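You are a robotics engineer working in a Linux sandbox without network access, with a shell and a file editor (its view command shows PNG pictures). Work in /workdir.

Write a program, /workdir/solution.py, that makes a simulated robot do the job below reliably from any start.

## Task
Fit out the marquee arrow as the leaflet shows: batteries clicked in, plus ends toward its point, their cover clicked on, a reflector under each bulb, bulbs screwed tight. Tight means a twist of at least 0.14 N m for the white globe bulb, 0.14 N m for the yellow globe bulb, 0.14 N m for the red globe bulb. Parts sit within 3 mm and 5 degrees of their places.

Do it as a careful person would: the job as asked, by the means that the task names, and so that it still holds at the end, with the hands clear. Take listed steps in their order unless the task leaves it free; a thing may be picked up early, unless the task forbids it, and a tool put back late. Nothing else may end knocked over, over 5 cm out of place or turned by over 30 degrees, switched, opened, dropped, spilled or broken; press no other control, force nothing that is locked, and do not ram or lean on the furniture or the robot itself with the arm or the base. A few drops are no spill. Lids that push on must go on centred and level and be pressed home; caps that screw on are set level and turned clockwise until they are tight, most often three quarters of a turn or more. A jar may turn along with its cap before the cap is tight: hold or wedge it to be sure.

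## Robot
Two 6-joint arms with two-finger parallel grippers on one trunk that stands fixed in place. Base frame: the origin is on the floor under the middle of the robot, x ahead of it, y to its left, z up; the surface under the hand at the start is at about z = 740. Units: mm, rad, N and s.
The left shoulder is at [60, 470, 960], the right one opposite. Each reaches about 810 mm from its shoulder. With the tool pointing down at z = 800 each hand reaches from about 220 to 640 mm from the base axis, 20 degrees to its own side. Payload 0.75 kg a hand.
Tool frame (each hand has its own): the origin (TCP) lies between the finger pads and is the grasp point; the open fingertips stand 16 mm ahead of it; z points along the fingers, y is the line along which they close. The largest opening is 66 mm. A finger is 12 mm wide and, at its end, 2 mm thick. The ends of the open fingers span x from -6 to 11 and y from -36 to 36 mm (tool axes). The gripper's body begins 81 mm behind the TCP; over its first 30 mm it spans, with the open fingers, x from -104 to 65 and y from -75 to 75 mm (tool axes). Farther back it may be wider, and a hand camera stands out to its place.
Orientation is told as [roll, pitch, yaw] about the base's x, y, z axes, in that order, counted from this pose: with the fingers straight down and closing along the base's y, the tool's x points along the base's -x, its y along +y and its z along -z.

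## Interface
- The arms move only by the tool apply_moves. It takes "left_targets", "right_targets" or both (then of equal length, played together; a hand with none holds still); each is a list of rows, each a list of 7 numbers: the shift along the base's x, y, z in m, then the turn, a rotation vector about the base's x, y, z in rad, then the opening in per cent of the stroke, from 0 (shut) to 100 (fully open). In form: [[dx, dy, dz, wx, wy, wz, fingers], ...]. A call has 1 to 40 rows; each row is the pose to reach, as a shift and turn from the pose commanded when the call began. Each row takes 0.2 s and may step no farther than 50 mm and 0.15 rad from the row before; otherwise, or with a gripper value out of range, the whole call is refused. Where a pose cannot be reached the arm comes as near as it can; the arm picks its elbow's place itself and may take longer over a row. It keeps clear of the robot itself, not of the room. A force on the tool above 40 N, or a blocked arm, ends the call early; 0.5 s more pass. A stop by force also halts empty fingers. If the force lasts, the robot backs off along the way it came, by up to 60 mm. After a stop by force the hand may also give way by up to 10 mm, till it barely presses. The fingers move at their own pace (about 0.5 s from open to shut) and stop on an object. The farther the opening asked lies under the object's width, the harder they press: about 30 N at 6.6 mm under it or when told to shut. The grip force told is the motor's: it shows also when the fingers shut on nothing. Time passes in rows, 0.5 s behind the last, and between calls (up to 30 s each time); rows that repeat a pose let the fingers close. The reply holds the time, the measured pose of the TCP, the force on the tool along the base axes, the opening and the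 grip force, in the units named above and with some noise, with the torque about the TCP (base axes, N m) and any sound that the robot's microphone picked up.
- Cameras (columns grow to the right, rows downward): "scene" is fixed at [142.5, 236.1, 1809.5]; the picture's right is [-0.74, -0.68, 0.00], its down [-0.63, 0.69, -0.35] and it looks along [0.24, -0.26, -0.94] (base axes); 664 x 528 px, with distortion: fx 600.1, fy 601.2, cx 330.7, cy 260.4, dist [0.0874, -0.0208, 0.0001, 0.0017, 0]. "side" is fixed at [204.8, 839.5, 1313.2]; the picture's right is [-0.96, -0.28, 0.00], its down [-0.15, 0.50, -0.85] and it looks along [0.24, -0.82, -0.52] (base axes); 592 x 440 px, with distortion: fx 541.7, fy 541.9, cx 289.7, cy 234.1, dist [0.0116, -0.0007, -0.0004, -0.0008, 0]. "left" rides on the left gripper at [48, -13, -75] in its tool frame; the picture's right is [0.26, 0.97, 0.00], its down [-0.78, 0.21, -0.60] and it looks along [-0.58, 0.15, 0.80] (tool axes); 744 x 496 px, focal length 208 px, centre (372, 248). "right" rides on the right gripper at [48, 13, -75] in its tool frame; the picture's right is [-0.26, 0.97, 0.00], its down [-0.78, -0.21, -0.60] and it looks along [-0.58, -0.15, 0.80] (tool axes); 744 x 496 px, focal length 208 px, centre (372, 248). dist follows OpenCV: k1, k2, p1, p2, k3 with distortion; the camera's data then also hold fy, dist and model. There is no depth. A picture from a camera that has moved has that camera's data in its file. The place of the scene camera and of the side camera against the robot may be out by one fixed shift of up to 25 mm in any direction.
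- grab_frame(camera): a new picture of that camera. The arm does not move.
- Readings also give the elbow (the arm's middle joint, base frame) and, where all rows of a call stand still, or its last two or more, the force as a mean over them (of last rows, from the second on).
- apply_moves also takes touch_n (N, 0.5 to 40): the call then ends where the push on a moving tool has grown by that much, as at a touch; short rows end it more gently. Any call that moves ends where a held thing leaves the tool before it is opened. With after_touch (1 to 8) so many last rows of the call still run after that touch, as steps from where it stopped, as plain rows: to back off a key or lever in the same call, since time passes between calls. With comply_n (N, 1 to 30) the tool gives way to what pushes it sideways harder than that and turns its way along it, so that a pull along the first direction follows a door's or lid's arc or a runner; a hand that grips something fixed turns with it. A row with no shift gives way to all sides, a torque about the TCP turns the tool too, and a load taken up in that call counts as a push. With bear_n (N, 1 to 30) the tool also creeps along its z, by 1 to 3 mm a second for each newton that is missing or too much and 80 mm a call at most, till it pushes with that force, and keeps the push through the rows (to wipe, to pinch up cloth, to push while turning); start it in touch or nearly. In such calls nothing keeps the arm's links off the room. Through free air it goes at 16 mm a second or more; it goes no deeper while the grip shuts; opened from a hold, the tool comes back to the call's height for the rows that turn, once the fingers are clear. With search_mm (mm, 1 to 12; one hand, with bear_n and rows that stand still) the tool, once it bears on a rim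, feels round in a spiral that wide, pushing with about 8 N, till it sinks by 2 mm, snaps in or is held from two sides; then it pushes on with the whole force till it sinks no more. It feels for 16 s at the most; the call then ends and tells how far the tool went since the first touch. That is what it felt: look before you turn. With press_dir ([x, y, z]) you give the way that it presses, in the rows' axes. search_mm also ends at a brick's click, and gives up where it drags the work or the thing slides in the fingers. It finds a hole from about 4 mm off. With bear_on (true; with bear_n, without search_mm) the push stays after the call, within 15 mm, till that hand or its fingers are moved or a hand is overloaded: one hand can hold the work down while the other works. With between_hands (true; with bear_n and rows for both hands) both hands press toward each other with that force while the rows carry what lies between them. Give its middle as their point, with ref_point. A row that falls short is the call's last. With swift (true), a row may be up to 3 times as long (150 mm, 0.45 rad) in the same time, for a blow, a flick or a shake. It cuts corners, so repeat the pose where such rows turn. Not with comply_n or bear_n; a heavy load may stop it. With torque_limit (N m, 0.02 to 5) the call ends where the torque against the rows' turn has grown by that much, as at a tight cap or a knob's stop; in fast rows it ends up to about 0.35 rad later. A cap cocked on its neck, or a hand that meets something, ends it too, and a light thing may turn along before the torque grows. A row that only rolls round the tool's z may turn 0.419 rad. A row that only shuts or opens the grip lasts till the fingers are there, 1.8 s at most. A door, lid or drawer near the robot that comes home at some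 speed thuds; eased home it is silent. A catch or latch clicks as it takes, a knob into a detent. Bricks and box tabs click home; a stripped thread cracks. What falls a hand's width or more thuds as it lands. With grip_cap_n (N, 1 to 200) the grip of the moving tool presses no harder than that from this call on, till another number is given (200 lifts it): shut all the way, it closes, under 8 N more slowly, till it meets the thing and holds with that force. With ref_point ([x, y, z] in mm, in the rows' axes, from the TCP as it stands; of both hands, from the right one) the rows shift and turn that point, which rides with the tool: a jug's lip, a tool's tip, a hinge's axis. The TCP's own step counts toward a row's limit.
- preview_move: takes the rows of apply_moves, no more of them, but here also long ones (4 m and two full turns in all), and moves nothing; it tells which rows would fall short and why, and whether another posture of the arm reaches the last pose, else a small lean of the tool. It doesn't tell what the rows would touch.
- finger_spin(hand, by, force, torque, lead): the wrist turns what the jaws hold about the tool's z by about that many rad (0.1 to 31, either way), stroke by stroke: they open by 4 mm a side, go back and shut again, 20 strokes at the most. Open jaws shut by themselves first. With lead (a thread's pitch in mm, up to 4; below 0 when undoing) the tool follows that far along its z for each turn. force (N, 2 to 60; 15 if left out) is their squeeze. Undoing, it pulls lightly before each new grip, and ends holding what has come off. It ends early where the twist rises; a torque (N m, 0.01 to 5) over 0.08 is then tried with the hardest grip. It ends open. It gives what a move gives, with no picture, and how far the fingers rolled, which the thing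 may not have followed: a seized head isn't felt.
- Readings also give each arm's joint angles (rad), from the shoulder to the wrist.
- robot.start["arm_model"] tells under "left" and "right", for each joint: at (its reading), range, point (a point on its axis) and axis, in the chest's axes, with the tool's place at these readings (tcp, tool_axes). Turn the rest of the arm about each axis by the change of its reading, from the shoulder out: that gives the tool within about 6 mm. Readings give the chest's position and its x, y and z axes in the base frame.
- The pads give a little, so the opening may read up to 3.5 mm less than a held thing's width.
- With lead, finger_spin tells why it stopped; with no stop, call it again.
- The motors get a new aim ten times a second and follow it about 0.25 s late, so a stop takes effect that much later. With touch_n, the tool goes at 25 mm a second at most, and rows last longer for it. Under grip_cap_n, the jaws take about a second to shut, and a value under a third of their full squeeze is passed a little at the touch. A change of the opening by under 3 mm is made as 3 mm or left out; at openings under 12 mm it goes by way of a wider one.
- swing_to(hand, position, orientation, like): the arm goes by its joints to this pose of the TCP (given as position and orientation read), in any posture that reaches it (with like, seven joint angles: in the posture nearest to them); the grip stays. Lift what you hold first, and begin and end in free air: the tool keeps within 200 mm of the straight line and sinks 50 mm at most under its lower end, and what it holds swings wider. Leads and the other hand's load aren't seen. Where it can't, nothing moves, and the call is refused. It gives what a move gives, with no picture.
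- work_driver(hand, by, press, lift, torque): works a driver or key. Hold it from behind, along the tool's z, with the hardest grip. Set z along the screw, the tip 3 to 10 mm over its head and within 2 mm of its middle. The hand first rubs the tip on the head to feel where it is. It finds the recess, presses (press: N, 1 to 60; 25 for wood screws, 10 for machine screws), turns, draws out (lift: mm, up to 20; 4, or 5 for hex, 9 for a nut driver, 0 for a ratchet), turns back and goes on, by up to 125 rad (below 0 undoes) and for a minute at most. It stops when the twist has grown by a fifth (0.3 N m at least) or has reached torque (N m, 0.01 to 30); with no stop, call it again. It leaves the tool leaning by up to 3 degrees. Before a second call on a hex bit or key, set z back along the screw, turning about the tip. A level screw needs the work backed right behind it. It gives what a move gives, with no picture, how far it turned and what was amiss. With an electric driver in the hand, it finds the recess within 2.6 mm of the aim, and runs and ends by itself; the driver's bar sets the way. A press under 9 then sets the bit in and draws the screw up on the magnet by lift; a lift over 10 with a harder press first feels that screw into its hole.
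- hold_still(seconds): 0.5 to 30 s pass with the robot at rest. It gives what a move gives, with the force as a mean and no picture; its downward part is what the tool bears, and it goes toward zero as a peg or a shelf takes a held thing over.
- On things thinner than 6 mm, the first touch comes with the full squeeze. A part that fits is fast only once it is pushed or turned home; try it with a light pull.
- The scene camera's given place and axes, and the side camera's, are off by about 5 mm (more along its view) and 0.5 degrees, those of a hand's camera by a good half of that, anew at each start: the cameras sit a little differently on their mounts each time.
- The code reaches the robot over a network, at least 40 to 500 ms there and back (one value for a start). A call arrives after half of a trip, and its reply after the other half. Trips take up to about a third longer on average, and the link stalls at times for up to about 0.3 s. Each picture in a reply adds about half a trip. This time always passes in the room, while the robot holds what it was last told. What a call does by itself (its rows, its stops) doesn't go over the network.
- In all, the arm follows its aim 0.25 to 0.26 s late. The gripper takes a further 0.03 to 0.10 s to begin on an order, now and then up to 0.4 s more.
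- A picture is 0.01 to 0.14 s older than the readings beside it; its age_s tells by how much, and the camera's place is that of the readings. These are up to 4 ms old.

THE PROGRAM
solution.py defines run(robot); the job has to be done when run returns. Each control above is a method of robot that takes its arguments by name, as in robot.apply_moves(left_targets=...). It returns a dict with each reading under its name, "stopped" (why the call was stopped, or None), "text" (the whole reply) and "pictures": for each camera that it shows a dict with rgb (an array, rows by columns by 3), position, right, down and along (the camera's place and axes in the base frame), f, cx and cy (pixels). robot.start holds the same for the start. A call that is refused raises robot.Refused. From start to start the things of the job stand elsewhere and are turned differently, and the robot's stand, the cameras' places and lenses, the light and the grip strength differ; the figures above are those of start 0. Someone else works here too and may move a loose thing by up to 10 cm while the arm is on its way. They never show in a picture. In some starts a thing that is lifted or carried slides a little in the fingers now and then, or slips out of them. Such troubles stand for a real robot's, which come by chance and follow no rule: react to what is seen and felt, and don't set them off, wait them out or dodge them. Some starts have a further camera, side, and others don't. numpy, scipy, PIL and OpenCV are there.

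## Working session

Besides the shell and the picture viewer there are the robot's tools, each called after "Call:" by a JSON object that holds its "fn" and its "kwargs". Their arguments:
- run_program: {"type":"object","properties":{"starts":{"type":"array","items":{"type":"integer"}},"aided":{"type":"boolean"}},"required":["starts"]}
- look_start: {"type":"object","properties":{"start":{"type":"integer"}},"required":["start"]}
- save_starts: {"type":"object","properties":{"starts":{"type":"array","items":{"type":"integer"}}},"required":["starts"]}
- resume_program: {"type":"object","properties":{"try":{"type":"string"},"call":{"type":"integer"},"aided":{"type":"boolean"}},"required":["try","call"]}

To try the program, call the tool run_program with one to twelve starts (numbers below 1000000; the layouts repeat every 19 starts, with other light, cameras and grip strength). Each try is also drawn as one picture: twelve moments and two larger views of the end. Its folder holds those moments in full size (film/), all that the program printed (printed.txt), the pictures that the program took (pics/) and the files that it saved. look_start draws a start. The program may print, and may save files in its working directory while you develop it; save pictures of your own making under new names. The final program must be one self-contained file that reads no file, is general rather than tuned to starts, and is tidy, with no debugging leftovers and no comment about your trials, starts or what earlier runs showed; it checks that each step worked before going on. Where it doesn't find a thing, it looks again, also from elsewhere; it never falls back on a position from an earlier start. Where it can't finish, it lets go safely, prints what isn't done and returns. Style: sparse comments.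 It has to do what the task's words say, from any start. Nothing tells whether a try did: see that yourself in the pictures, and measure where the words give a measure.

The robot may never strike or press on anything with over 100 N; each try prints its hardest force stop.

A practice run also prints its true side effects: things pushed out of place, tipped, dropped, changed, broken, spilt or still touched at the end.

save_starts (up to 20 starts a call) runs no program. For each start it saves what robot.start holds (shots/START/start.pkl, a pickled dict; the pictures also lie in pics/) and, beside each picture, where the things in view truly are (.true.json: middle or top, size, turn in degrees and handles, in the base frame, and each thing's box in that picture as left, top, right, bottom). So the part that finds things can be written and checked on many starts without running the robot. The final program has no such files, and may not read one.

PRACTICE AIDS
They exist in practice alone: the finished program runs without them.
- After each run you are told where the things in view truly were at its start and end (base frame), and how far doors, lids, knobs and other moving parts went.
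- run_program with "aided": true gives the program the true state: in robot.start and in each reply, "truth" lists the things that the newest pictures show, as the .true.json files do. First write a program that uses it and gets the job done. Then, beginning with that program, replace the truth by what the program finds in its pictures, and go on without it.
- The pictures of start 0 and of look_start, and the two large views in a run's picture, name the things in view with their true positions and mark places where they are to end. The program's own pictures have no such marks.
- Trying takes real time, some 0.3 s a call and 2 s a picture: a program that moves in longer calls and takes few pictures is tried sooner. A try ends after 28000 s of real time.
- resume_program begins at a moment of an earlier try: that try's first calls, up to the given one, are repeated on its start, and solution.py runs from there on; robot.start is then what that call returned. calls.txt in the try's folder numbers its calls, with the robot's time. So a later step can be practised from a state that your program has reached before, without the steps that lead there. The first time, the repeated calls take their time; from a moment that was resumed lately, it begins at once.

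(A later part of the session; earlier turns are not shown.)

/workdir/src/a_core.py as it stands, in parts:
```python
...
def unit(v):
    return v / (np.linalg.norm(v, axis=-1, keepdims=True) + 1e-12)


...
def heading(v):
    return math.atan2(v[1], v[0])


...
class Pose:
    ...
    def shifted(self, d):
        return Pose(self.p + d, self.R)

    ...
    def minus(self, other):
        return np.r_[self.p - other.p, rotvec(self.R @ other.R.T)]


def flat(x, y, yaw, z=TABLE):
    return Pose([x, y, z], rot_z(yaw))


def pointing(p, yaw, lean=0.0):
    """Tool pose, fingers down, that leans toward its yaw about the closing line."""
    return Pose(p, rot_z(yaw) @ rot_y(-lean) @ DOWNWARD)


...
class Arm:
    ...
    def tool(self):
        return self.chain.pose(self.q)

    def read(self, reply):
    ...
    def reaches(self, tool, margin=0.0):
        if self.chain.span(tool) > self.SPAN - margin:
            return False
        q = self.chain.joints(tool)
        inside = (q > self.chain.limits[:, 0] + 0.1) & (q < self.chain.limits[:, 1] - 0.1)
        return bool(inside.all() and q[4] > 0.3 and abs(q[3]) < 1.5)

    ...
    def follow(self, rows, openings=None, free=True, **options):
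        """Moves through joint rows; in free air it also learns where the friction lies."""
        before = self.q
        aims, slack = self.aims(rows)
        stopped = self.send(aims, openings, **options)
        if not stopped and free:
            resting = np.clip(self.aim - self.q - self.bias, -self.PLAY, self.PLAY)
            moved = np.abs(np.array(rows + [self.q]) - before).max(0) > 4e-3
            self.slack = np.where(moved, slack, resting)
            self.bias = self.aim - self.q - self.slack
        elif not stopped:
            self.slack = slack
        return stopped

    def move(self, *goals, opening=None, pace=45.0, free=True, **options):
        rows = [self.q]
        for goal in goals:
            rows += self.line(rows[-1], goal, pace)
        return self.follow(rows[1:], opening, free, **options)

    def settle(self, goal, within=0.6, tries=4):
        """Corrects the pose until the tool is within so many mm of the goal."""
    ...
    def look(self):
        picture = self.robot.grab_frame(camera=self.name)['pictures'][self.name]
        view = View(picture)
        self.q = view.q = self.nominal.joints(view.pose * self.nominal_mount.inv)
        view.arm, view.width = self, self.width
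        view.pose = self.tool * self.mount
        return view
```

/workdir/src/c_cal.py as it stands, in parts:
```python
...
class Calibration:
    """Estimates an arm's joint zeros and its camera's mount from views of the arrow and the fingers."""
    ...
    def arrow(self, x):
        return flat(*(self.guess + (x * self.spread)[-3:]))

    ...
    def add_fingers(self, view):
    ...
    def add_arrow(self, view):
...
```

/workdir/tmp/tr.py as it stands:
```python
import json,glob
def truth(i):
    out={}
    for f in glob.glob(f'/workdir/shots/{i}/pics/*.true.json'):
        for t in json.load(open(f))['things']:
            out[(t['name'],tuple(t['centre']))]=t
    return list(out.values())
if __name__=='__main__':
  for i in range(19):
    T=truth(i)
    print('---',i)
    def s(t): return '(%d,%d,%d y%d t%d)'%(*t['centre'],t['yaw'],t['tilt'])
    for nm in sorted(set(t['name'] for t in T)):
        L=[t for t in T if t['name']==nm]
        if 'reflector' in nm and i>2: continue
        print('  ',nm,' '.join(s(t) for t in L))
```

View /workdir/start0/pics/000_scene.png

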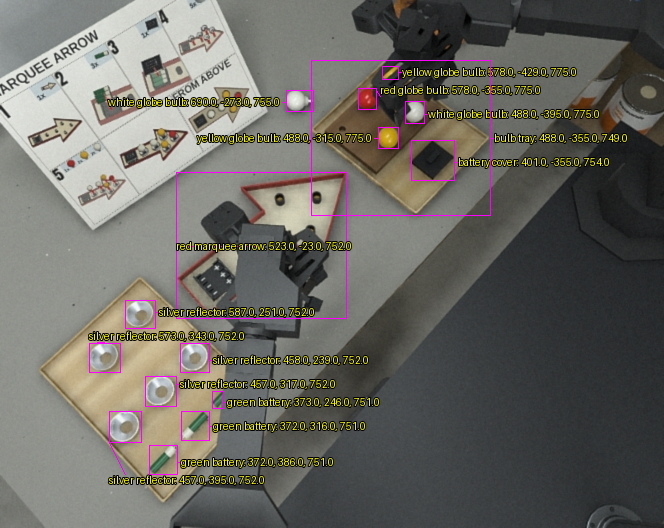

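View /workdir/tmp/b.png

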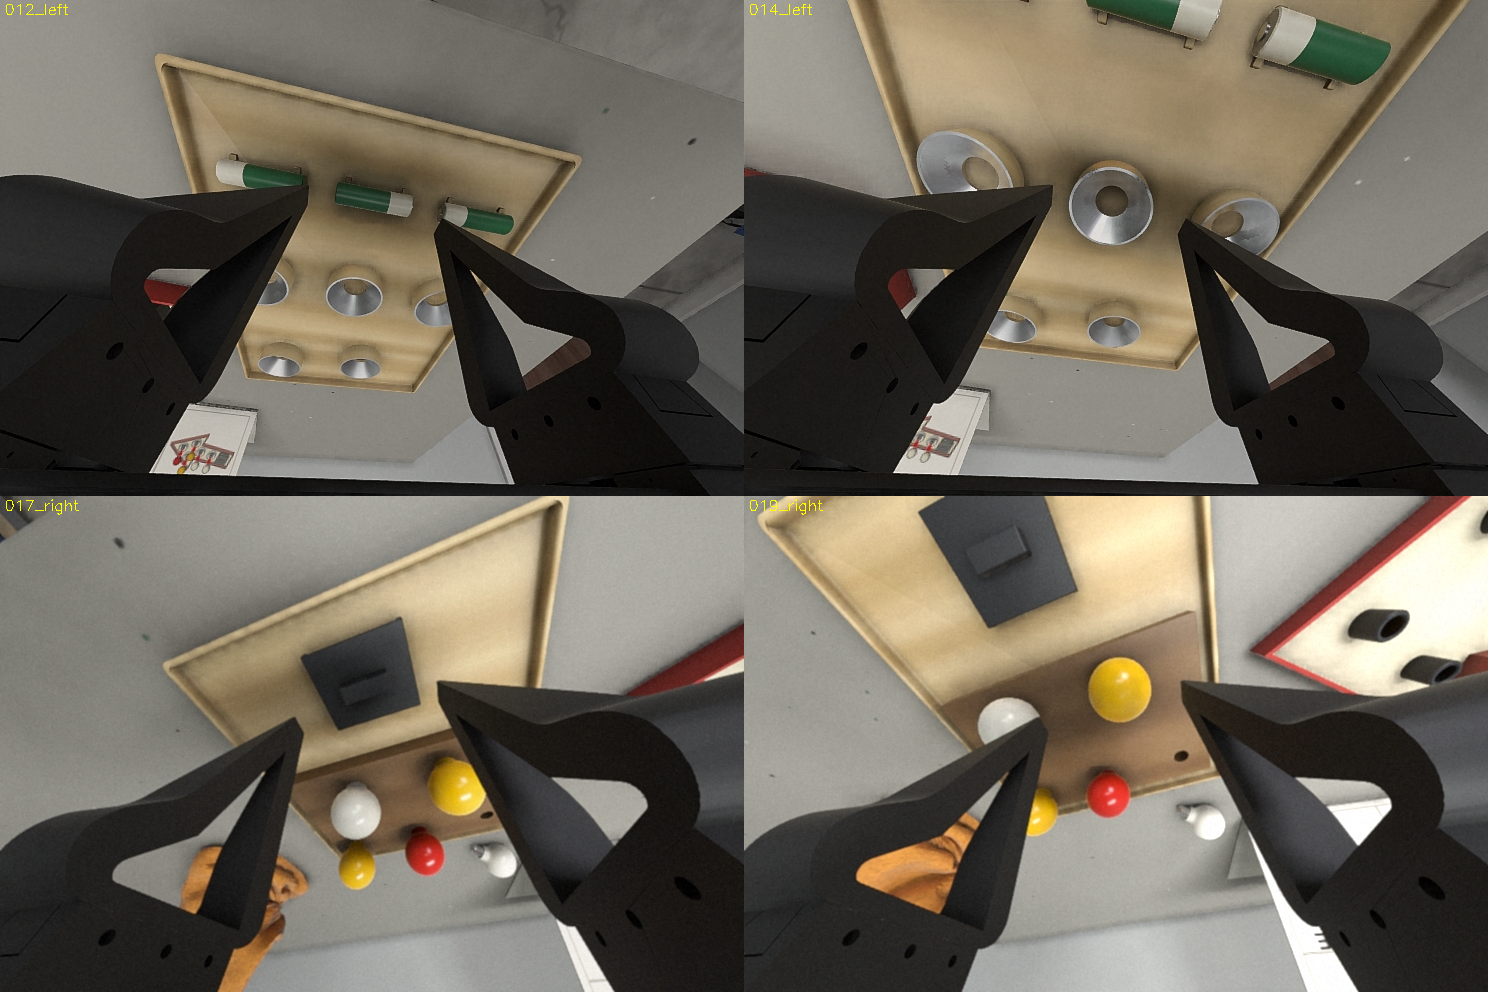

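```bash
cd /workdir && cat > tmp/lay.py <<'E'
import sys;sys.path.insert(0,'/workdir/tmp')
from tr import truth
import numpy as np
for i in range(19):
    T=truth(i)
    def s(t): return '(%d,%d,%d y%d t%d)'%(*t['centre'],t['yaw'],t['tilt'])
    def s2(t): return '(%d,%d)'%tuple(t['centre'][:2])
    A=[t for t in T if 'arrow' in t['name']][0]
    print(i,'A',s(A),'C',[s(t) for t in T if 'cover' in t['name']],'bat',' '.join(s2(t)+'y%d'%t['yaw'] for t in T if t['name']=='green battery'))
    print('   R',' '.join(s2(t) for t in T if 'reflector' in t['name']),' B',' '.join(t['name'][0]+(s2(t) if t['centre'][2]==775 else s(t)) for t in T if 'globe' in t['name']))
E
python3 tmp/lay.py; python3 -c "
import pickle
s=pickle.load(open('/workdir/shots/0/start.pkl','rb'))
print(s['arm_model']['right'])"
```

```text
0 A (523,-23,752 y-95 t0) C ['(401,-355,754 y-90 t0)'] bat (372,386)y-90 (372,316)y90 (373,246)y-90
   R (457,395) (457,317) (458,239) (573,343) (587,251)  B w(488,-395) w(690,-273,755 y143 t69) y(578,-429) y(488,-315) r(578,-355)
1 A (446,20,752 y-93 t0) C ['(301,-305,754 y-90 t0)'] bat (278,435)y-90 (278,365)y90 (278,295)y-90
   R (363,443) (363,365) (363,287) (482,427) (458,323) (388,365)  B w(388,-345) w(478,-231) y(478,-379) y(388,-265) r(543,-223,755 y168 t69)
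2 A (457,23,752 y-178 t0) C ['(359,-311,754 y-117 t0)'] bat (335,398)y-90 (335,328)y90 (335,258)y-90
   R (420,405) (420,327) (420,249) (515,369) (559,291)  B w(447,-393) w(572,-274,773 y-58 t0) y(538,-425) y(446,-313) r(536,-351)
3 A (463,-20,752 y-90 t0) C ['(350,-353,754 y-89 t0)'] bat (355,429)y-100 (342,360)y80 (330,291)y-100
   R (440,422) (426,345) (413,269) (527,370) (512,288) (451,341)  B w(437,-391) w(649,-268,755 y-109 t69) y(528,-424) y(436,-311) r(527,-350)
4 A (413,-20,752 y-90 t0) C ['(317,-327,754 y-80 t0)'] bat (281,384)y-90 (280,314)y90 (280,244)y-90
   R (366,392) (365,314) (365,236) (498,343) (460,271)  B w(388,-395) w(550,-263,755 y94 t69) y(478,-429) y(388,-315) r(627,-331,762 y160 t112)
5 A (418,-21,752 y-89 t0) C ['(338,-360,754 y-87 t0)'] bat (278,385)y-90 (278,315)y90 (278,245)y-90
   R (363,393) (363,315) (363,237) (497,364) (491,253) (388,315)  B w(427,-395) w(345,-291,759 y-74 t69) y(519,-423) y(422,-315) r(515,-349)
6 A (514,31,752 y-92 t0) C ['(366,-306,754 y-92 t0)'] bat (326,474)y-84 (333,404)y96 (340,334)y-84
   R (410,490) (417,412) (425,335) (508,463) (516,380) (442,415)  B w(451,-349) w(622,-233,766 y-10 t156) y(539,-386) y(454,-269) r(487,-204,776 y74 t1)
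7 A (431,21,752 y-88 t0) C ['(285,-270,754 y168 t0)'] bat (285,448)y-92 (283,378)y88 (281,308)y-92
   R (370,454) (368,376) (366,298) (498,404) (465,320) (393,375)  B w(383,-345) w(648,-305,755 y91 t69) y(473,-379) y(383,-265) r(555,-215,755 y69 t69)
8 A (448,-83,752 y-166 t0) C ['(375,-371,754 y37 t0)'] bat (335,315)y-86 (340,245)y94 (345,176)y-86
   R (419,329) (425,251) (430,173) (548,322) (564,199) (450,253)  B w(461,-449) w(537,-325) y(554,-472) y(451,-369) r(625,-283,755 y-1 t69)
9 A (532,-72,752 y87 t0) C ['(411,-401,754 y-91 t0)'] bat (390,341)y-92 (387,271)y88 (385,201)y-92
   R (475,347) (472,269) (470,191) (569,308) (588,201)  B w(497,-442) w(651,-500,755 y166 t69) y(586,-478) y(498,-362) r(588,-404)
10 A (575,41,752 y-91 t0) C ['(463,-307,754 y-90 t0)'] bat (428,435)y-90 (428,365)y90 (428,295)y-90
   R (513,443) (513,365) (513,287) (608,407) (608,323) (538,365)  B w(538,-345) w(523,-165,766 y90 t156) y(628,-379) y(538,-265) r(628,-305)
11 A (492,47,752 y180 t0) C ['(403,-309,754 y-89 t0)'] bat (388,405)y-88 (391,335)y92 (394,265)y-88
   R (473,416) (476,338) (479,260) (569,384) (611,280)  B w(491,-348) w(464,-154,755 y-100 t69) y(581,-380) y(489,-268) r(425,-225,759 y-8 t69)
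12 A (462,35,752 y-94 t0) C ['(351,-305,754 y-90 t0)'] bat (335,469)y-91 (334,399)y89 (333,329)y-91
   R (421,476) (419,398) (418,320) (515,439) (514,355) (444,398)  B w(438,-345) w(636,-259,755 y15 t69) y(528,-379) y(438,-265) r(528,-305)
13 A (527,-133,752 y-90 t0) C ['(399,-459,754 y-91 t0)'] bat (386,292)y-90 (386,222)y90 (387,152)y-90
   R (471,300) (471,222) (472,144) (566,264) (604,181)  B w(485,-500) w(681,-369,755 y163 t69) y(575,-535) y(486,-420) r(576,-461)
14 A (454,-16,752 y-169 t0) C ['(353,-253,754 y49 t0)'] bat (342,425)y-96 (334,355)y84 (326,285)y-96
   R (427,423) (419,346) (410,268) (546,371) (508,293) (443,343)  B w(449,-349) w(532,-229) y(541,-377) y(444,-269) r(601,-189,755 y79 t69)
15 A (508,11,752 y172 t0) C ['(401,-305,754 y-90 t0)'] bat (389,411)y-88 (391,341)y92 (393,271)y-88
   R (474,422) (476,344) (478,266) (570,388) (572,304)  B w(488,-345) w(727,-312,755 y176 t69) y(578,-379) y(488,-265) r(448,-208,766 y-117 t112)
16 A (472,77,752 y-85 t0) C ['(366,-213,754 y-91 t0)'] bat (336,489)y-89 (337,419)y91 (338,349)y-89
   R (421,498) (422,420) (423,342) (516,463) (517,379)  B w(438,-295) w(528,-181) y(528,-329) y(438,-215) r(688,-272,755 y-170 t69)
17 A (429,44,752 y-90 t0) C ['(325,-304,754 y-86 t0)'] bat (290,458)y-93 (286,388)y87 (283,318)y-93
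   R (375,462) (371,384) (367,306) (468,421) (464,337) (396,383)  B w(415,-338) w(362,-289,766 y-8 t112) y(507,-367) y(411,-259) r(537,-273,773 y-113 t0)
18 A (453,-77,752 y-91 t0) C ['(308,-358,754 y-48 t0)'] bat (290,378)y-96 (283,309)y84 (275,239)y-96
   R (376,377) (367,300) (359,222) (467,293) (485,216)  B w(388,-445) w(560,-434,755 y-75 t69) y(478,-479) y(388,-365) r(478,-405)
{'at': [0.54768, 0.21642, 0.0, 1.40778, -0.00122, 1.53851, 0.54367], 'range': [[-3.05433, 3.05433], [-1.81514, 1.22173], [0.0, 0.0], [0.03491, 3.10669], [-3.05433, 3.05433], [-1.8326, 2.19911], [-3.05433, 3.05433]], 'point': [[60.0, -470.0, -48.1], [60.0, -470.0, 0.0], [60.0, -470.0, 0.0], [164.7, -406.2, 280.2], [335.2, -302.2, 269.5], [420.4, -250.2, 264.2], [418.6, -251.4, 159.5]], 'axis': [[0.0, 0.0, 1.0], [-0.5208, 0.8537, 0.0], [0.0, 0.0, 0.0], [-0.5208, 0.8537, 0.0], [0.8525, 0.52, -0.0534], [-0.5208, 0.8537, -0.0012], [-0.0175, -0.012, -0.9998]], 'slides': [False, False, False, False, False, False, False], 'tcp': [417.0, -252.6, 64.5], 'tool_axes': [[-0.9999, -0.0033, 0.0167], [-0.0035, 0.9999, -0.012], [-0.0167, -0.012, -0.9998]]}
```

```bash
cd /workdir && head -8 runs/003_start0/calls.txt | cut -c1-300; tail -3 runs/003_start0/calls.txt | cut -c1-300; ls runs/003_start0/pics | head; python3 - <<'E'
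import pickle
D=pickle.load(open('/workdir/runs/003_start0/log.pkl','rb'))
print(D['log'][3]['r']['text']); print(D['log'][3]['r'].keys()); print(len(D['log']))
E
rm -f dev/fits.pkl dev/fits2.pkl dev/fsets.pkl dev/W.pkl; cat dev/plot.py
```

```text
1 1.8 s apply_moves
2 4.0 s apply_moves
3 4.5 s grab_frame
4 8.4 s apply_moves
5 8.9 s grab_frame
6 11.5 s apply_moves
7 12.0 s grab_frame
8 14.4 s apply_moves
230 338.3 s apply_moves
231 339.5 s apply_moves
232 340.6 s apply_moves
000_left.json
000_left.png
000_right.json
000_right.png
000_scene.json
000_scene.png
000_side.json
000_side.png
003_left.json
003_left.png
time_s: 11.5
left_position: [450.1, 1.0, 811.6]
left_orientation: [-0.094, -0.358, -0.909]
left_wrist_force: [8.7, -8.7, -3.5]
left_torque: [0.11, -0.03, -0.06]
left_width: 66.0
left_grasp_force: 0.0
left_joint angles: [0.84, 0.85, 0.0, 1.115, 0.159, 0.833, -0.175]
left_elbow: [237.0, 272.9, 1113.2]
right_position: [349.0, -397.8, 1002.4]
right_orientation: [-0.007, 0.017, 0.002]
right_wrist_force: [3.4, 1.6, 0.4]
right_torque: [0.01, 0.06, -0.12]
right_width: 66.0
right_grasp_force: 0.0
right_joint angles: [0.246, -0.168, 0.0, 1.951, -0.002, 1.377, 0.244]
right_elbow: [68.0, -468.0, 1266.0]
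left joints allow a turn about the tool's z of: [2.793, -3.142]
chest position: [-0.2, 0.1, 959.9]
chest axes: [[1.0, 0.0, 0.0], [0.0, 1.0, 0.0], [0.0, 0.0, 1.0]]
dict_keys(['stopped', 'text', 'time_s', 'left_position', 'left_orientation', 'left_wrist_force', 'left_torque', 'left_width', 'left_grasp_force', 'left_joint angles', 'left_elbow', 'right_position', 'right_orientation', 'right_wrist_force', 'right_torque', 'right_width', 'right_grasp_force', 'right_joint angles', 'right_elbow', "left joints allow a turn about the tool's z of", 'chest position', 'chest axes', 'pictures'])
160
import cv2,numpy as np
def panel(series,w=300,h=220,title=''):
    im=np.full((h,w,3),255,np.uint8)
    X=np.concatenate([np.asarray(s[0],float) for s in series]);Y=np.concatenate([np.asarray(s[1],float) for s in series])
    x0,x1,y0,y1=X.min(),X.max()+1e-9,Y.min(),Y.max()+1e-9
    f=lambda x,y:(int(8+(x-x0)/(x1-x0)*(w-16)),int(h-14-(y-y0)/(y1-y0)*(h-30)))
    cv2.line(im,f(x0,0),f(x1,0),(200,200,200));cv2.line(im,f(0,y0),f(0,y1),(200,200,200))
    cols=[(255,0,0),(0,0,255),(0,150,0),(0,150,200),(150,0,150),(0,0,0)]
    for k,s in enumerate(series):
        P=[f(x,y) for x,y in zip(s[0],s[1])]
        for p in P: cv2.circle(im,p,2,cols[k%6],-1)
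        if len(s)>2: cv2.polylines(im,[np.array(P)],False,cols[k%6])
    cv2.putText(im,'%s y[%.3g,%.3g]'%(title,y0,y1),(2,11),0,0.4,(0,0,0));cv2.putText(im,'x[%.3g,%.3g]'%(x0,x1),(2,h-3),0,0.4,(0,0,0))
    cv2.rectangle(im,(0,0),(w-1,h-1),(0,0,0));return im
def grid(P,cols,out='/workdir/tmp/a.png'):
    P=list(P)
    while len(P)%cols:P.append(np.zeros_like(P[0]))
    cv2.imwrite(out,np.vstack([np.hstack(P[k:k+cols]) for k in range(0,len(P),cols)]))
```

```bash
cd /workdir && cat > build.py <<'E'
"""python3 build.py            -> final solution.py
python3 build.py exp.py [resume_dir call] -> dev solution (dev/cur.py + harness + experiment)"""
import sys,glob,shutil
src=''.join(open(f).read() for f in sorted(glob.glob('/workdir/src/*.py')))
open('/workdir/dev/cur.py','w').write(src)
if len(sys.argv)==1:
    open('/workdir/solution.py','w').write(src)
elif sys.argv[1]!='-':
    exp=open(sys.argv[1]).read()
    res=sys.argv[2:] 
    open('/workdir/solution.py','w').write(f'''import sys
sys.path.insert(0,'/workdir/dev')
from cur import *
import cur, harness
from harness import checkpoint, restore, truth, P
RESUME={res!r}
{exp}
def run(robot):
    harness.launch(robot, main, RESUME)
''')
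E
cat > dev/harness.py <<'E'
import pickle,cv2,numpy as np,time,traceback,io,os,glob,sys,shutil
np.set_printoptions(linewidth=200,suppress=True,precision=2)
H=None
def P(*a):
    s=' '.join(('%.3g'%x if abs(x)<100 else '%.1f'%x) if isinstance(x,float) else str(x) for x in a)
    with open('trace.txt','a') as f: f.write('[%d] %s\n'%(H.n,s))
def pack(r):
    r=dict(r)
    if r.get('pictures'):
        r['pictures']={c:dict(p,rgb=cv2.imencode('.png',np.ascontiguousarray(p['rgb']),[cv2.IMWRITE_PNG_COMPRESSION,1])[1].tobytes()) for c,p in r['pictures'].items()}
    return r
def unpack(r):
    r=dict(r)
    if r.get('pictures'):
        r['pictures']={c:dict(p,rgb=cv2.imdecode(np.frombuffer(p['rgb'],np.uint8),1)) for c,p in r['pictures'].items()}
    return r
class Proxy:
    def __init__(s,robot,n=0):
        s.real=robot;s.start=robot.start;s.Refused=robot.Refused;s.n=n;s.truth=robot.start.get('truth')
        s.f=open('log.pkl','wb');s.put(dict(n=n,name='start',kw={},r=pack(robot.start)))
    def put(s,e): pickle.dump(e,s.f);s.f.flush()
    def __getattr__(s,name):
        if name.startswith('__'): raise AttributeError(name)
        def call(**kw):
            r=getattr(s.real,name)(**kw);s.n+=1
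            if r.get('truth') is not None: s.truth=r['truth']
            s.put(dict(n=s.n,name=name,kw=kw,r=pack(r)))
            if r.get('stopped'): P('stopped:',r['stopped'])
            for line in r.get('text','').split('\n'):
                if line and not line.startswith(('left','right','chest','time_s')) and name!='grab_frame' and not (r.get('stopped') and r['stopped'] in line): P('  >',line[:260])
            return r
        return call
def truth(name=''):
    T=H.truth['things'] if isinstance(H.truth,dict) else H.truth
    return [t for t in T if name in t['name']]
class Pk(pickle.Pickler):
    def persistent_id(s,o): return 'robot' if isinstance(o,Proxy) else None
class Un(pickle.Unpickler):
    def persistent_load(s,i): return H
def checkpoint(obj,label=''):
    os.makedirs('ck',exist_ok=True)
    with open('ck/%d.pkl'%H.n,'wb') as f: Pk(f).dump(obj)
    P('checkpoint',label)
def restore(path=None):
    return Un(open(path or H.resume,'rb')).load()
def launch(robot,main,resume):
    global H
    H=Proxy(robot,int(resume[1]) if resume else 0)
    H.__dict__['resume']='/workdir/runs/%s/ck/%s.pkl'%tuple(resume[:2]) if resume else None
    shutil.copy('/workdir/dev/cur.py','cur.py.txt')
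    t=time.time()
    try: main(H)
    except Exception:
        P(traceback.format_exc());print(traceback.format_exc()[-1500:])
    P('end; real %.0f s cpu %.0f s'%(time.time()-t,time.process_time()))
def load(run):
    L=[]
    with open('/workdir/runs/%s/log.pkl'%run,'rb') as f:
        while True:
            try: L.append(pickle.load(f))
            except EOFError: break
    return {e['n']:e for e in L}
E
cat > dev/common.py <<'E'
def park(arm):
    arm.move(pointing([270,540*arm.side,1000],0.2*arm.side))
def calibrate(arm,cal):
    A=cal.arrow(cal.x); S=arm.chain.base.p
    good=0
    for k,(u,v,z,yaw,lean,roll) in enumerate([(0,0,900,0,0.3,0),(60,-30,860,0.9,0.1,0.15),(-70,20,850,-0.9,0.15,-0.15),(0,40,830,0.3,0.55,0.2),(40,0,830,-0.5,0.4,-0.3),(-30,-30,820,0,0,0)]):
        p=A([u,v,0]);p[2]=z;out=unit((p-S)*[1,1,0]);az=heading(out)
        while True:
            T=pointing(p,az+yaw,lean);T=Pose(T.p,rot(out*roll)@T.R)
            if arm.reaches(T,5):break
            p=p-10*out
        arm.move(T);v=arm.look()
        f=cal.add_fingers(v) if k<3 else None
        P(arm.name,k,T.p,f,cal.add_arrow(v))
def state(arm,goal=None):
    return ' '.join(['p',str(arm.tool.p.round(1)),'F',str(arm.force),'w',str(arm.width)]+(['err',str((arm.tool.minus(goal)*[1,1,1,1e3,1e3,1e3]).round(1))] if goal else []))
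E
cat > dev/e1.py <<'E'
exec(open('/workdir/dev/common.py').read())
def main(robot):
    arms=L,R=[Arm(robot,h) for h in('left','right')]
    t=truth('arrow')[0]
    cal=Calibration(arms,flat(*t['centre'][:2],np.radians(t['yaw'])))
    park(R);calibrate(L,cal);L.move(L.tool.shifted(UP*80));park(L);calibrate(R,cal)
    A=cal.arrow(cal.x);P('arrow',A.p,np.degrees(A.yaw),t['centre']);P((cal.x*cal.spread*1000).round())
    checkpoint((arms,cal))
    rng=np.random.default_rng(0)
    base=A(SOCKETS[4])+[0,0,80]
    for k in range(8):
        G=pointing(base+rng.uniform(-40,40,3)*[1,1,.5],0.8+rng.uniform(-1,1),rng.uniform(0,.4))
        if not R.reaches(G): continue
        R.move(G);P('move',state(R,G))
        for j in range(2): R.move(G,pace=12.);P('   again',state(R,G))
        G=G.shifted(-UP*20);R.move(G,pace=12.);P('   down',state(R,G))
        R.move(G,pace=12.);P('   again',state(R,G))
    for name,p,z in(('floor',A([85,-10,0]),743.3),('table',A([120,-110,0]),740)):
        G=pointing([p[0],p[1],z+16+35],0.8);R.move(G,opening=0);G=G.shifted(-UP*29);R.move(G,pace=12.);R.settle(G);P(name,state(R,G))
        for k in range(8):
            G=G.shifted(-UP*1.5);R.move(G,free=False);P('   ',G.p[2]-16,state(R,G))
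        G=G.shifted(UP*50);R.move(G);P('up',state(R,G))
E
python3 build.py dev/e1.py && python3 -c "import solution"
```

```text
(no output)
```

Call:
{"fn": "run_program", "kwargs": {"starts": [4,10], "aided": true}}

```text
start 4: the program ran to its end; ended at 154 s after 97 calls; force stops 0; side effects: none; picture: runs/004_start4/film.png
truly, at the start (base frame, mm): red marquee arrow middle [413.0, -20.0, 752.0], turned -90.0 degrees; silver reflector middle [366.0, 392.0, 752.0], turned 90.0 degrees; silver reflector middle [365.0, 314.0, 752.0], turned 90.0 degrees; silver reflector middle [365.0, 236.0, 752.0], turned 90.0 degrees; silver reflector middle [498.0, 343.0, 752.0], turned -150.0 degrees; silver reflector middle [460.0, 271.0, 752.0], turned 90.0 degrees; green battery middle [281.0, 384.0, 751.0], turned -90.0 degrees; green battery middle [280.0, 314.0, 751.0], turned 90.0 degrees; green battery middle [280.0, 244.0, 751.0], turned -90.0 degrees; battery cover middle [317.0, -327.0, 754.0], turned -80.0 degrees; white globe bulb middle [388.0, -395.0, 775.0], turned 90.0 degrees; white globe bulb middle [550.0, -263.0, 755.0], turned 94.0 degrees; yellow globe bulb middle [478.0, -429.0, 775.0], turned 90.0 degrees; yellow globe bulb middle [388.0, -315.0, 775.0], turned 90.0 degrees; red globe bulb middle [627.0, -331.0, 762.0], turned 160.0 degrees; bulb tray middle [388.0, -355.0, 749.0], turned -90.0 degrees
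truly, at the end (base frame, mm): red marquee arrow middle [413.0, -20.0, 752.0], turned -90.0 degrees; silver reflector middle [366.0, 392.0, 752.0], turned 90.0 degrees; silver reflector middle [365.0, 314.0, 752.0], turned 90.0 degrees; silver reflector middle [365.0, 236.0, 752.0], turned 90.0 degrees; silver reflector middle [498.0, 343.0, 752.0], turned -150.0 degrees; silver reflector middle [460.0, 271.0, 752.0], turned 90.0 degrees; green battery middle [281.0, 384.0, 751.0], turned -90.0 degrees; green battery middle [280.0, 314.0, 751.0], turned 90.0 degrees; green battery middle [280.0, 244.0, 751.0], turned -90.0 degrees; battery cover middle [317.0, -327.0, 754.0], turned -80.0 degrees; white globe bulb middle [388.0, -395.0, 775.0], turned 90.0 degrees; white globe bulb middle [550.0, -263.0, 755.0], turned 94.0 degrees; yellow globe bulb middle [478.0, -429.0, 775.0], turned 90.0 degrees; yellow globe bulb middle [388.0, -315.0, 775.0], turned 90.0 degrees; red globe bulb middle [627.0, -331.0, 762.0], turned 160.0 degrees; bulb tray middle [388.0, -355.0, 749.0], turned -90.0 degrees

start 10: the program ran to its end; ended at 75 s after 41 calls; force stops 0; side effects: none; picture: runs/004_start10/film.png
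truly, at the start (base frame, mm): red marquee arrow middle [575.0, 41.0, 752.0], turned -91.0 degrees; silver reflector middle [513.0, 443.0, 752.0], turned 90.0 degrees; silver reflector middle [513.0, 365.0, 752.0], turned 90.0 degrees; silver reflector middle [513.0, 287.0, 752.0], turned 90.0 degrees; silver reflector middle [608.0, 407.0, 752.0], turned 90.0 degrees; silver reflector middle [608.0, 323.0, 752.0], turned 90.0 degrees; green battery middle [428.0, 435.0, 751.0], turned -90.0 degrees; green battery middle [428.0, 365.0, 751.0], turned 90.0 degrees; green battery middle [428.0, 295.0, 751.0], turned -90.0 degrees; battery cover middle [463.0, -307.0, 754.0], turned -90.0 degrees; white globe bulb middle [538.0, -345.0, 775.0], turned 90.0 degrees; white globe bulb middle [523.0, -165.0, 766.0], turned 90.0 degrees; yellow globe bulb middle [628.0, -379.0, 775.0], turned 90.0 degrees; yellow globe bulb middle [538.0, -265.0, 775.0], turned 90.0 degrees; red globe bulb middle [628.0, -305.0, 775.0], turned 90.0 degrees; reflector tray middle [538.0, 365.0, 746.0], turned -90.0 degrees
truly, at the end (base frame, mm): red marquee arrow middle [575.0, 41.0, 752.0], turned -91.0 degrees; silver reflector middle [513.0, 443.0, 752.0], turned 90.0 degrees; silver reflector middle [513.0, 365.0, 752.0], turned 90.0 degrees; silver reflector middle [513.0, 287.0, 752.0], turned 90.0 degrees; silver reflector middle [608.0, 407.0, 752.0], turned 90.0 degrees; silver reflector middle [608.0, 323.0, 752.0], turned 90.0 degrees; green battery middle [428.0, 435.0, 751.0], turned -90.0 degrees; green battery middle [428.0, 365.0, 751.0], turned 90.0 degrees; green battery middle [428.0, 295.0, 751.0], turned -90.0 degrees; battery cover middle [463.0, -307.0,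 754.0], turned -90.0 degrees; white globe bulb middle [538.0, -345.0, 775.0], turned 90.0 degrees; white globe bulb middle [523.0, -165.0, 766.0], turned 90.0 degrees; yellow globe bulb middle [628.0, -379.0, 775.0], turned 90.0 degrees; yellow globe bulb middle [538.0, -265.0, 775.0], turned 90.0 degrees; red globe bulb middle [628.0, -305.0, 775.0], turned 90.0 degrees; bulb tray middle [538.0, -305.0, 749.0], turned -90.0 degrees
Traceback (most recent call last):
  File "/workdir/dev/harness.py", line 52, in launch
    try: main(H)
         ~~~~^^^
  File "solution.py", line 27, in main
    G=G.shifted(-UP*1.5);R.move(G,free=False);P('   ',G.p[2]-16,state(R,G))
                         ~~~~~~^^^^^^^^^^^^^^
  File "/workdir/dev/cur.py", line 289, in move
    return self.follow(rows[1:], opening, free, **options)
           ~~~~~~~~~~~^^^^^^^^^^^^^^^^^^^^^^^^^^^^^^^^^^^^
  File "/workdir/dev/cur.py", line 275, in follow
    stopped = self.send(aims, openings, **options)
  File "/workdir/dev/cur.py", line 255, in send
    reply = self.robot.apply_moves(**{self.name + '_targets': targets}, **options)
  File "/workdir/dev/harness.py", line 25, in call
    r=getattr(s.real,name)(**kw);s.n+=1
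Refused: row 5 steps farther than a row can; nothing moved
```

```bash
cd /workdir && cat runs/004_start4/trace.txt; head -40 runs/004_start10/trace.txt | cut -c1-220
```

```text
[3] left 0 [413. -20. 900.] True True
[5] left 1 [357.68 -36.89 860.  ] True True
[7] left 2 [433.  50. 850.] True True
[9] left 3 [453. -20. 830.] None True
[11] left 4 [413. -60. 830.] None True
[13] left 5 [383.  10. 820.] None True
[17] right 0 [421.38 -21.23 900.  ] True True
[19] right 1 [391.27 -81.17 860.  ] True True
[21] right 2 [411.88   8.46 850.  ] True True
[23] right 3 [461.38 -21.3  830.  ] None True
[25] right 4 [421.31 -61.23 830.  ] None True
[27] right 5 [391.43   8.83 820.  ] None True
[27] arrow [423.11 -20.03 740.  ] -90 [413.0, -20.0, 752.0]
[27] [   -0.     2.    -4.     3.   -44.     1.   295.   318. -1014.     1.     2.  -201.  -287.  -239.  2153. -1847.   300.    -4.     2.     3.    17.     2.    -4.   -43.   -56.   109.  -522.  -318.
 -2013.     2.     2.  -496.   273.    79.  2726. -1826. -5733.     1.    -2.    -3. 10107.   -28.     1.]
[27] checkpoint 
[28] move p [ 432.5 -150.5  804.7] F [ 5.6  7.  -3.3] w 66.0 err [-1.6  0.1  3.   2.9  0.2  7.7]
[29]    again p [ 434.2 -151.4  801.4] F [-4.1 -3.4  1.7] w 66.0 err [ 0.  -0.7 -0.2 -0.4 -2.8 -2.1]
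[30]    again p [ 434.1 -150.3  801.6] F [-5.7 -5.   1.1] w 66.0 err [-0.   0.3 -0.1 -0.3  4.5 -2.5]
[31]    down p [ 433.6 -151.5  781.8] F [1.  2.4 1.8] w 66.0 err [-0.5 -0.9  0.2  3.8  4.6  0.2]
[32]    again p [ 436.2 -151.8  780.7] F [-3.7 -5.3  2.8] w 66.0 err [ 2.  -1.1 -0.9 -3.  -3.4 -2.7]
[33] move p [ 457.7 -124.4  829.1] F [-1.5 -0.1 -4.8] w 66.0 err [ 1.5 -0.7 -0.  -3.2 -3.6 -9.8]
[34]    again p [ 455.  -124.4  828.4] F [ 5.1  6.1 -2.4] w 66.0 err [-1.2 -0.7 -0.8 -4.6  6.6  0.6]
[35]    again p [ 456.7 -124.   829.2] F [ 6.6  5.2 -3.1] w 66.0 err [ 0.5 -0.3 -0.   2.3 -2.7  0.6]
[36]    down p [ 455.1 -124.3  809.2] F [1.5 1.1 3.4] w 66.0 err [-1.1 -0.6 -0.   5.9  5.8 -5. ]
[37]    again p [ 456.2 -124.4  808.4] F [-5.7 -5.7  1.5] w 66.0 err [-0.  -0.7 -0.7 -4.3 -0.6  1.1]
[38] move p [ 448.9 -170.2  835.2] F [ 0.3 -1.3 -4.5] w 66.0 err [ 0.5  1.8  0.9 -0.1 -0.6  8.5]
[39]    again p [ 448.4 -172.4  833.6] F [ 5.6  6.  -2. ] w 66.0 err [-0.  -0.4 -0.7  0.7 -2.1 -2. ]
[40]    again p [ 447.  -171.5  834.5] F [-1.5  0.  -4. ] w 66.0 err [-1.4  0.5  0.2  3.5  8.3 -3.8]
[41]    down p [ 448.2 -171.7  814.1] F [1.3 0.2 2.9] w 66.0 err [-0.2  0.3 -0.1  1.6 -1.6  8.8]
[42]    again p [ 449.7 -173.8  813.6] F [-5.  -4.8  1.3] w 66.0 err [ 1.3 -1.8 -0.7 -6.3 -8.6 -4.2]
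[43] move p [ 396.2 -102.   821.5] F [-5.3 -5.9  1.2] w 66.0 err [-1.   1.1 -0.2 -0.1  5.7 -5.8]
[44]    again p [ 397.8 -102.6  820.8] F [ 6.8  6.4 -2.4] w 66.0 err [ 0.6  0.5 -0.9 -4.1 -3.   9.6]
[45]    again p [ 396.3 -103.   822.1] F [ 5.4  7.2 -2.8] w 66.0 err [-0.9  0.1  0.4  7.8  2.1 -9.8]
[46]    down p [ 398.6 -104.8  802.7] F [0.5 1.  2.4] w 66.0 err [ 1.4 -1.6  1.  -2.6  1.7 -2.5]
[47]    again p [ 398.5 -105.3  799.8] F [1.7 2.1 1.2] w 66.0 err [ 1.2 -2.1 -1.9 -5.1  0.5  0.4]
[48] move p [ 387.3 -161.3  831.3] F [ 3.6  5.1 -3.1] w 66.0 err [ 1.8  1.   4.5  4.3 -6.2 -3.6]
[49]    again p [ 385.4 -163.6  825.7] F [-0.1  0.   2.7] w 66.0 err [-0.1 -1.3 -1.1 -3.4 -0.8  1.1]
[50]    again p [ 384.9 -161.5  827.7] F [-0.5 -1.7 -3.2] w 66.0 err [-0.6  0.7  0.9  1.8  2.   1.9]
[51]    down p [ 384.9 -162.1  807.7] F [0.4 1.8 2.1] w 66.0 err [-0.5  0.2  0.8 -0.4 -1.5  4.6]
[52]    again p [ 385.8 -162.   806.4] F [-5.5 -4.9  2.1] w 66.0 err [ 0.3  0.3 -0.4  3.9 -2.  -2. ]
[53] move p [413.2 -94.  835.4] F [-4.5 -5.5  0. ] w 66.0 err [-0.7 -1.6 -3.8 -9.1  2.3 -2.5]
[54]    again p [414.3 -90.8 838.9] F [ 0.7  0.8 -2.9] w 66.0 err [ 0.4  1.6 -0.4 -0.5  6.   4.5]
[55]    again p [414.8 -93.5 839.3] F [ 5.5  6.2 -2.2] w 66.0 err [ 0.9 -1.   0.1 -1.3 -3.7  4.7]
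[56]    down p [414.1 -93.5 820.5] F [1.6 1.4 4.1] w 66.0 err [ 0.2 -1.   1.2  8.4 -5.9 -7.1]
[57]    again p [414.1 -92.8 819.4] F [-5.5 -5.8  0.8] w 66.0 err [ 0.2 -0.3  0.2 -5.5  4.4  0.4]
[58] move p [ 437.1 -141.4  805. ] F [1.  2.  2.1] w 66.0 err [-1.2 -0.3 -0.4  1.   0.9 -3.2]
[59]    again p [ 439.6 -141.1  805.3] F [-6.7 -4.5  0.5] w 66.0 err [ 1.3  0.  -0.1  0.1 -1.1  0.2]
[60]    again p [ 439.2 -141.4  805.7] F [ 7.4  5.1 -3. ] w 66.0 err [ 0.9 -0.3  0.3 -2.2 -4.3 -2.4]
[61]    down p [ 437.2 -140.3  786.3] F [1.3 0.7 2.8] w 66.0 err [-1.   0.9  0.9  6.1 -3.9 -0.3]
[62]    again p [ 437.2 -140.7  784.9] F [-6.2 -3.7  1.6] w 66.0 err [-1.   0.4 -0.5 -4.8  7.6  3.7]
[63] move p [ 410.1 -133.   835.2] F [ 1.  -0.2 -4.1] w 66.0 err [ 2.1  0.3 -0.4  0.7 -2.4 -0.4]
[64]    again p [ 407.2 -133.4  835.8] F [ 6.4  4.7 -2.2] w 66.0 err [-0.8 -0.   0.2 -0.   2.5 -1.8]
[65]    again p [ 407.8 -132.4  836. ] F [-3.7 -3.5  0.6] w 66.0 err [-0.2  1.   0.4  3.3 -5.8  7.2]
[66]    down p [ 406.6 -133.1  815.7] F [0.4 1.4 2.7] w 66.0 err [-1.4  0.3  0.2 -0.5  2.7  0. ]
[67]    again p [ 409.2 -133.   815.5] F [-6.6 -5.1  0.6] w 66.0 err [ 1.2  0.3 -0.1 -2.3  0.4  0.6]
[73] floor p [ 416.  -103.1  768. ] F [-2.1 -1.3  0.9] w 0.0 err [ 2.8  2.   2.7  6.8 -7.3 -1.3]
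[74]     747.8 p [ 410.6 -107.1  762.4] F [-1.8 -1.6  1.6] w 0.0 err [-2.5 -2.1 -1.4 -3.   8.   2.5]
[75]     746.3 p [ 412.9 -105.9  761.8] F [-3.  -3.5  0.9] w 0.0 err [-0.3 -0.9 -0.5 -1.7 -3.7 -0.7]
[76]     744.8 p [ 411.2 -105.8  760.3] F [-6.5 -5.   2. ] w 0.0 err [-2.  -0.8 -0.5 -3.9  6.5  0.6]
[77]     743.3 p [ 413.8 -105.   759.3] F [-3.1 -4.8  1.6] w 0.0 err [ 0.7  0.  -0.  -1.  -4.4  1.4]
[78]     741.8 p [ 413.2 -105.2  758. ] F [-5.1 -4.6  2.2] w 0.0 err [-0.  -0.1  0.2 -2.2  0.5 -0.9]
[79]     740.3 p [ 413.3 -105.3  758. ] F [4.  5.3 9.1] w 0.0 err [ 0.2 -0.2  1.7  2.8 -1.1 -0.7]
[80]     738.8 p [ 413.3 -105.2  758. ] F [-6.7 -8.1  5.9] w 0.0 err [ 0.2 -0.1  3.2 -0.5 -0.7 -3.8]
[81]     737.3 p [ 413.5 -104.9  758. ] F [-3.9 -5.4 10.2] w 0.0 err [ 0.4  0.1  4.7 -0.9 -4.3  1.5]
[82] up p [ 411.9 -105.1  801.4] F [-0.3 -1.  -3.7] w 0.0 err [-1.3 -0.1 -1.9 -1.6  3.5  2.5]
[88] table p [ 312.2 -141.6  761. ] F [ 0.5 -1.1  2.1] w 0.0 err [-1.  -1.5 -1.  -9.6  3.5  4.4]
[89]     744.5 p [ 312.6 -139.2  759.7] F [0.1 1.2 2.6] w 0.0 err [-0.5  0.9 -0.8  2.4  0.7 -1.5]
[90]     743.0 p [ 312.3 -140.1  758.5] F [-0.1  0.9  1.2] w 0.0 err [-0.8  0.  -0.5 -1.9  1.7  0.6]
[91]     741.5 p [ 311.9 -140.2  756.8] F [-0.5  0.1  2.8] w 0.0 err [-1.3 -0.1 -0.7 -1.8  1.9  0.7]
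[92]     740.0 p [ 313.9 -137.9  755.6] F [-2.8 -3.5  1.8] w 0.0 err [ 0.7  2.2 -0.4  7.6 -5.5  1.1]
[93]     738.5 p [ 312.5 -140.5  753.9] F [1.8 1.2 2.3] w 0.0 err [-0.7 -0.4 -0.6  0.3 -1.9  1.2]
[94]     737.0 p [ 312.5 -140.3  753. ] F [-5.2 -5.9  6.9] w 0.0 err [-0.7 -0.2  0.  -2.1  4.7 -1.2]
[95]     735.5 p [ 313.  -139.9  753.1] F [-1.2  1.2 12.5] w 0.0 err [-0.2  0.2  1.6  3.9  2.6 -4.2]
[96]     734.0 p [ 312.9 -139.9  753.1] F [-6.2 -8.4 11.6] w 0.0 err [-0.3  0.2  3.1  3.9  2.6 -4.2]
[97] up p [ 314.1 -138.   800.6] F [-0.4 -1.3 -4.5] w 0.0 err [ 0.9  2.1  0.6  4.6 -1.3 -0.9]
[97] end; real 80 s cpu 5 s
[3] left 0 [544.26  66.6  900.  ] True True
[5] left 1 [473.57  52.56 860.  ] True True
[7] left 2 [554.68 138.47 850.  ] True True
[9] left 3 [599.18  52.54 830.  ] None True
[11] left 4 [537.35  34.69 830.  ] None True
[13] left 5 [506.88 103.24 820.  ] None True
[17] right 0 [503.42 -28.96 900.  ] True True
[19] right 1 [492.34 -65.81 860.  ] True True
[21] right 2 [459.81 -35.84 850.  ] True True
[23] right 3 [562.85  -6.45 830.  ] None True
[25] right 4 [536.92 -32.25 830.  ] None True
[27] right 5 [444.74 -39.82 820.  ] None True
[27] arrow [572.79  42.24 740.  ] -91 [575.0, 41.0, 752.0]
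[27] [   -4.     0.     2.     2.    -4.   -26.  -410.  1653. -2336.    -1.    -1.  -279.  -445.   573. -2581.  1194. -2288.    -2.    -1.    -1.   -16.     0.     3.    46.    10.    82.   460. -1681.
 -1108.     1.     0.    70.   133.   221. -4234. -1590.   744.    -3.     3.     2. -2208.  1238.     1.]
[27] checkpoint 
[28] move p [ 534.3 -100.8  828.9] F [10.   7.7 -1.9] w 66.1 err [ 1.1 -0.8  2.1 -0.1 -5.6 -2.3]
[29]    again p [531.3 -97.3 829.1] F [-9.3 -7.9  0.8] w 66.1 err [-1.9  2.7  2.3  4.3 -0.   2.5]
[30]    again p [ 537.6 -100.9  828.1] F [0.3 1.7 1.9] w 66.1 err [  4.4  -0.9   1.2   2.7 -13.1   1.1]
[31]    down p [529.9 -99.6 807.3] F [1.6 0.3 3.1] w 66.1 err [-3.3  0.4  0.4 -1.8  7.   1.9]
[32]    again p [ 535.1 -102.5  805.8] F [-9.4 -6.2  1.4] w 66.1 err [ 1.9 -2.5 -1.  -0.5 -0.9 -3. ]
[39] floor p [ 212.3 -345.7  768.1] F [ 1.7  2.6 -3. ] w 0.0 err [-349.1 -303.1    2.8   12.2   10.7  -54.4]
[40]     747.8 p [ 212.2 -345.8  768.1] F [ 1.4  3.  -2.1] w 0.0 err [-349.2 -303.2    4.3   12.2   10.7  -54.4]
[40] Traceback (most recent call last):
  File "/workdir/dev/harness.py", line 52, in launch
    try: main(H)
         ~~~~^^^
  File "solution.py", line 27, in main
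    G=G.shifted(-UP*1.5);R.move(G,free=False);P('   ',G.p[2]-16,state(R,G))
                         ~~~~~~^^^^^^^^^^^^^^
  File "/workdir/dev/cur.py", line 289, in move
    return self.follow(rows[1:], opening, free, **options)
           ~~~~~~~~~~~^^^^^^^^^^^^^^^^^^^^^^^^^^^^^^^^^^^^
  File "/workdir/dev/cur.py", line 275, in follow
    stopped = self.send(aims, openings, **options)
  File "/workdir/dev/cur.py", line 255, in send
    reply = self.robot.apply_moves(**{self.name + '_targets': targets}, **options)
  File "/workdir/dev/harness.py", line 25, in call
    r=getattr(s.real,name)(**kw);s.n+=1
```

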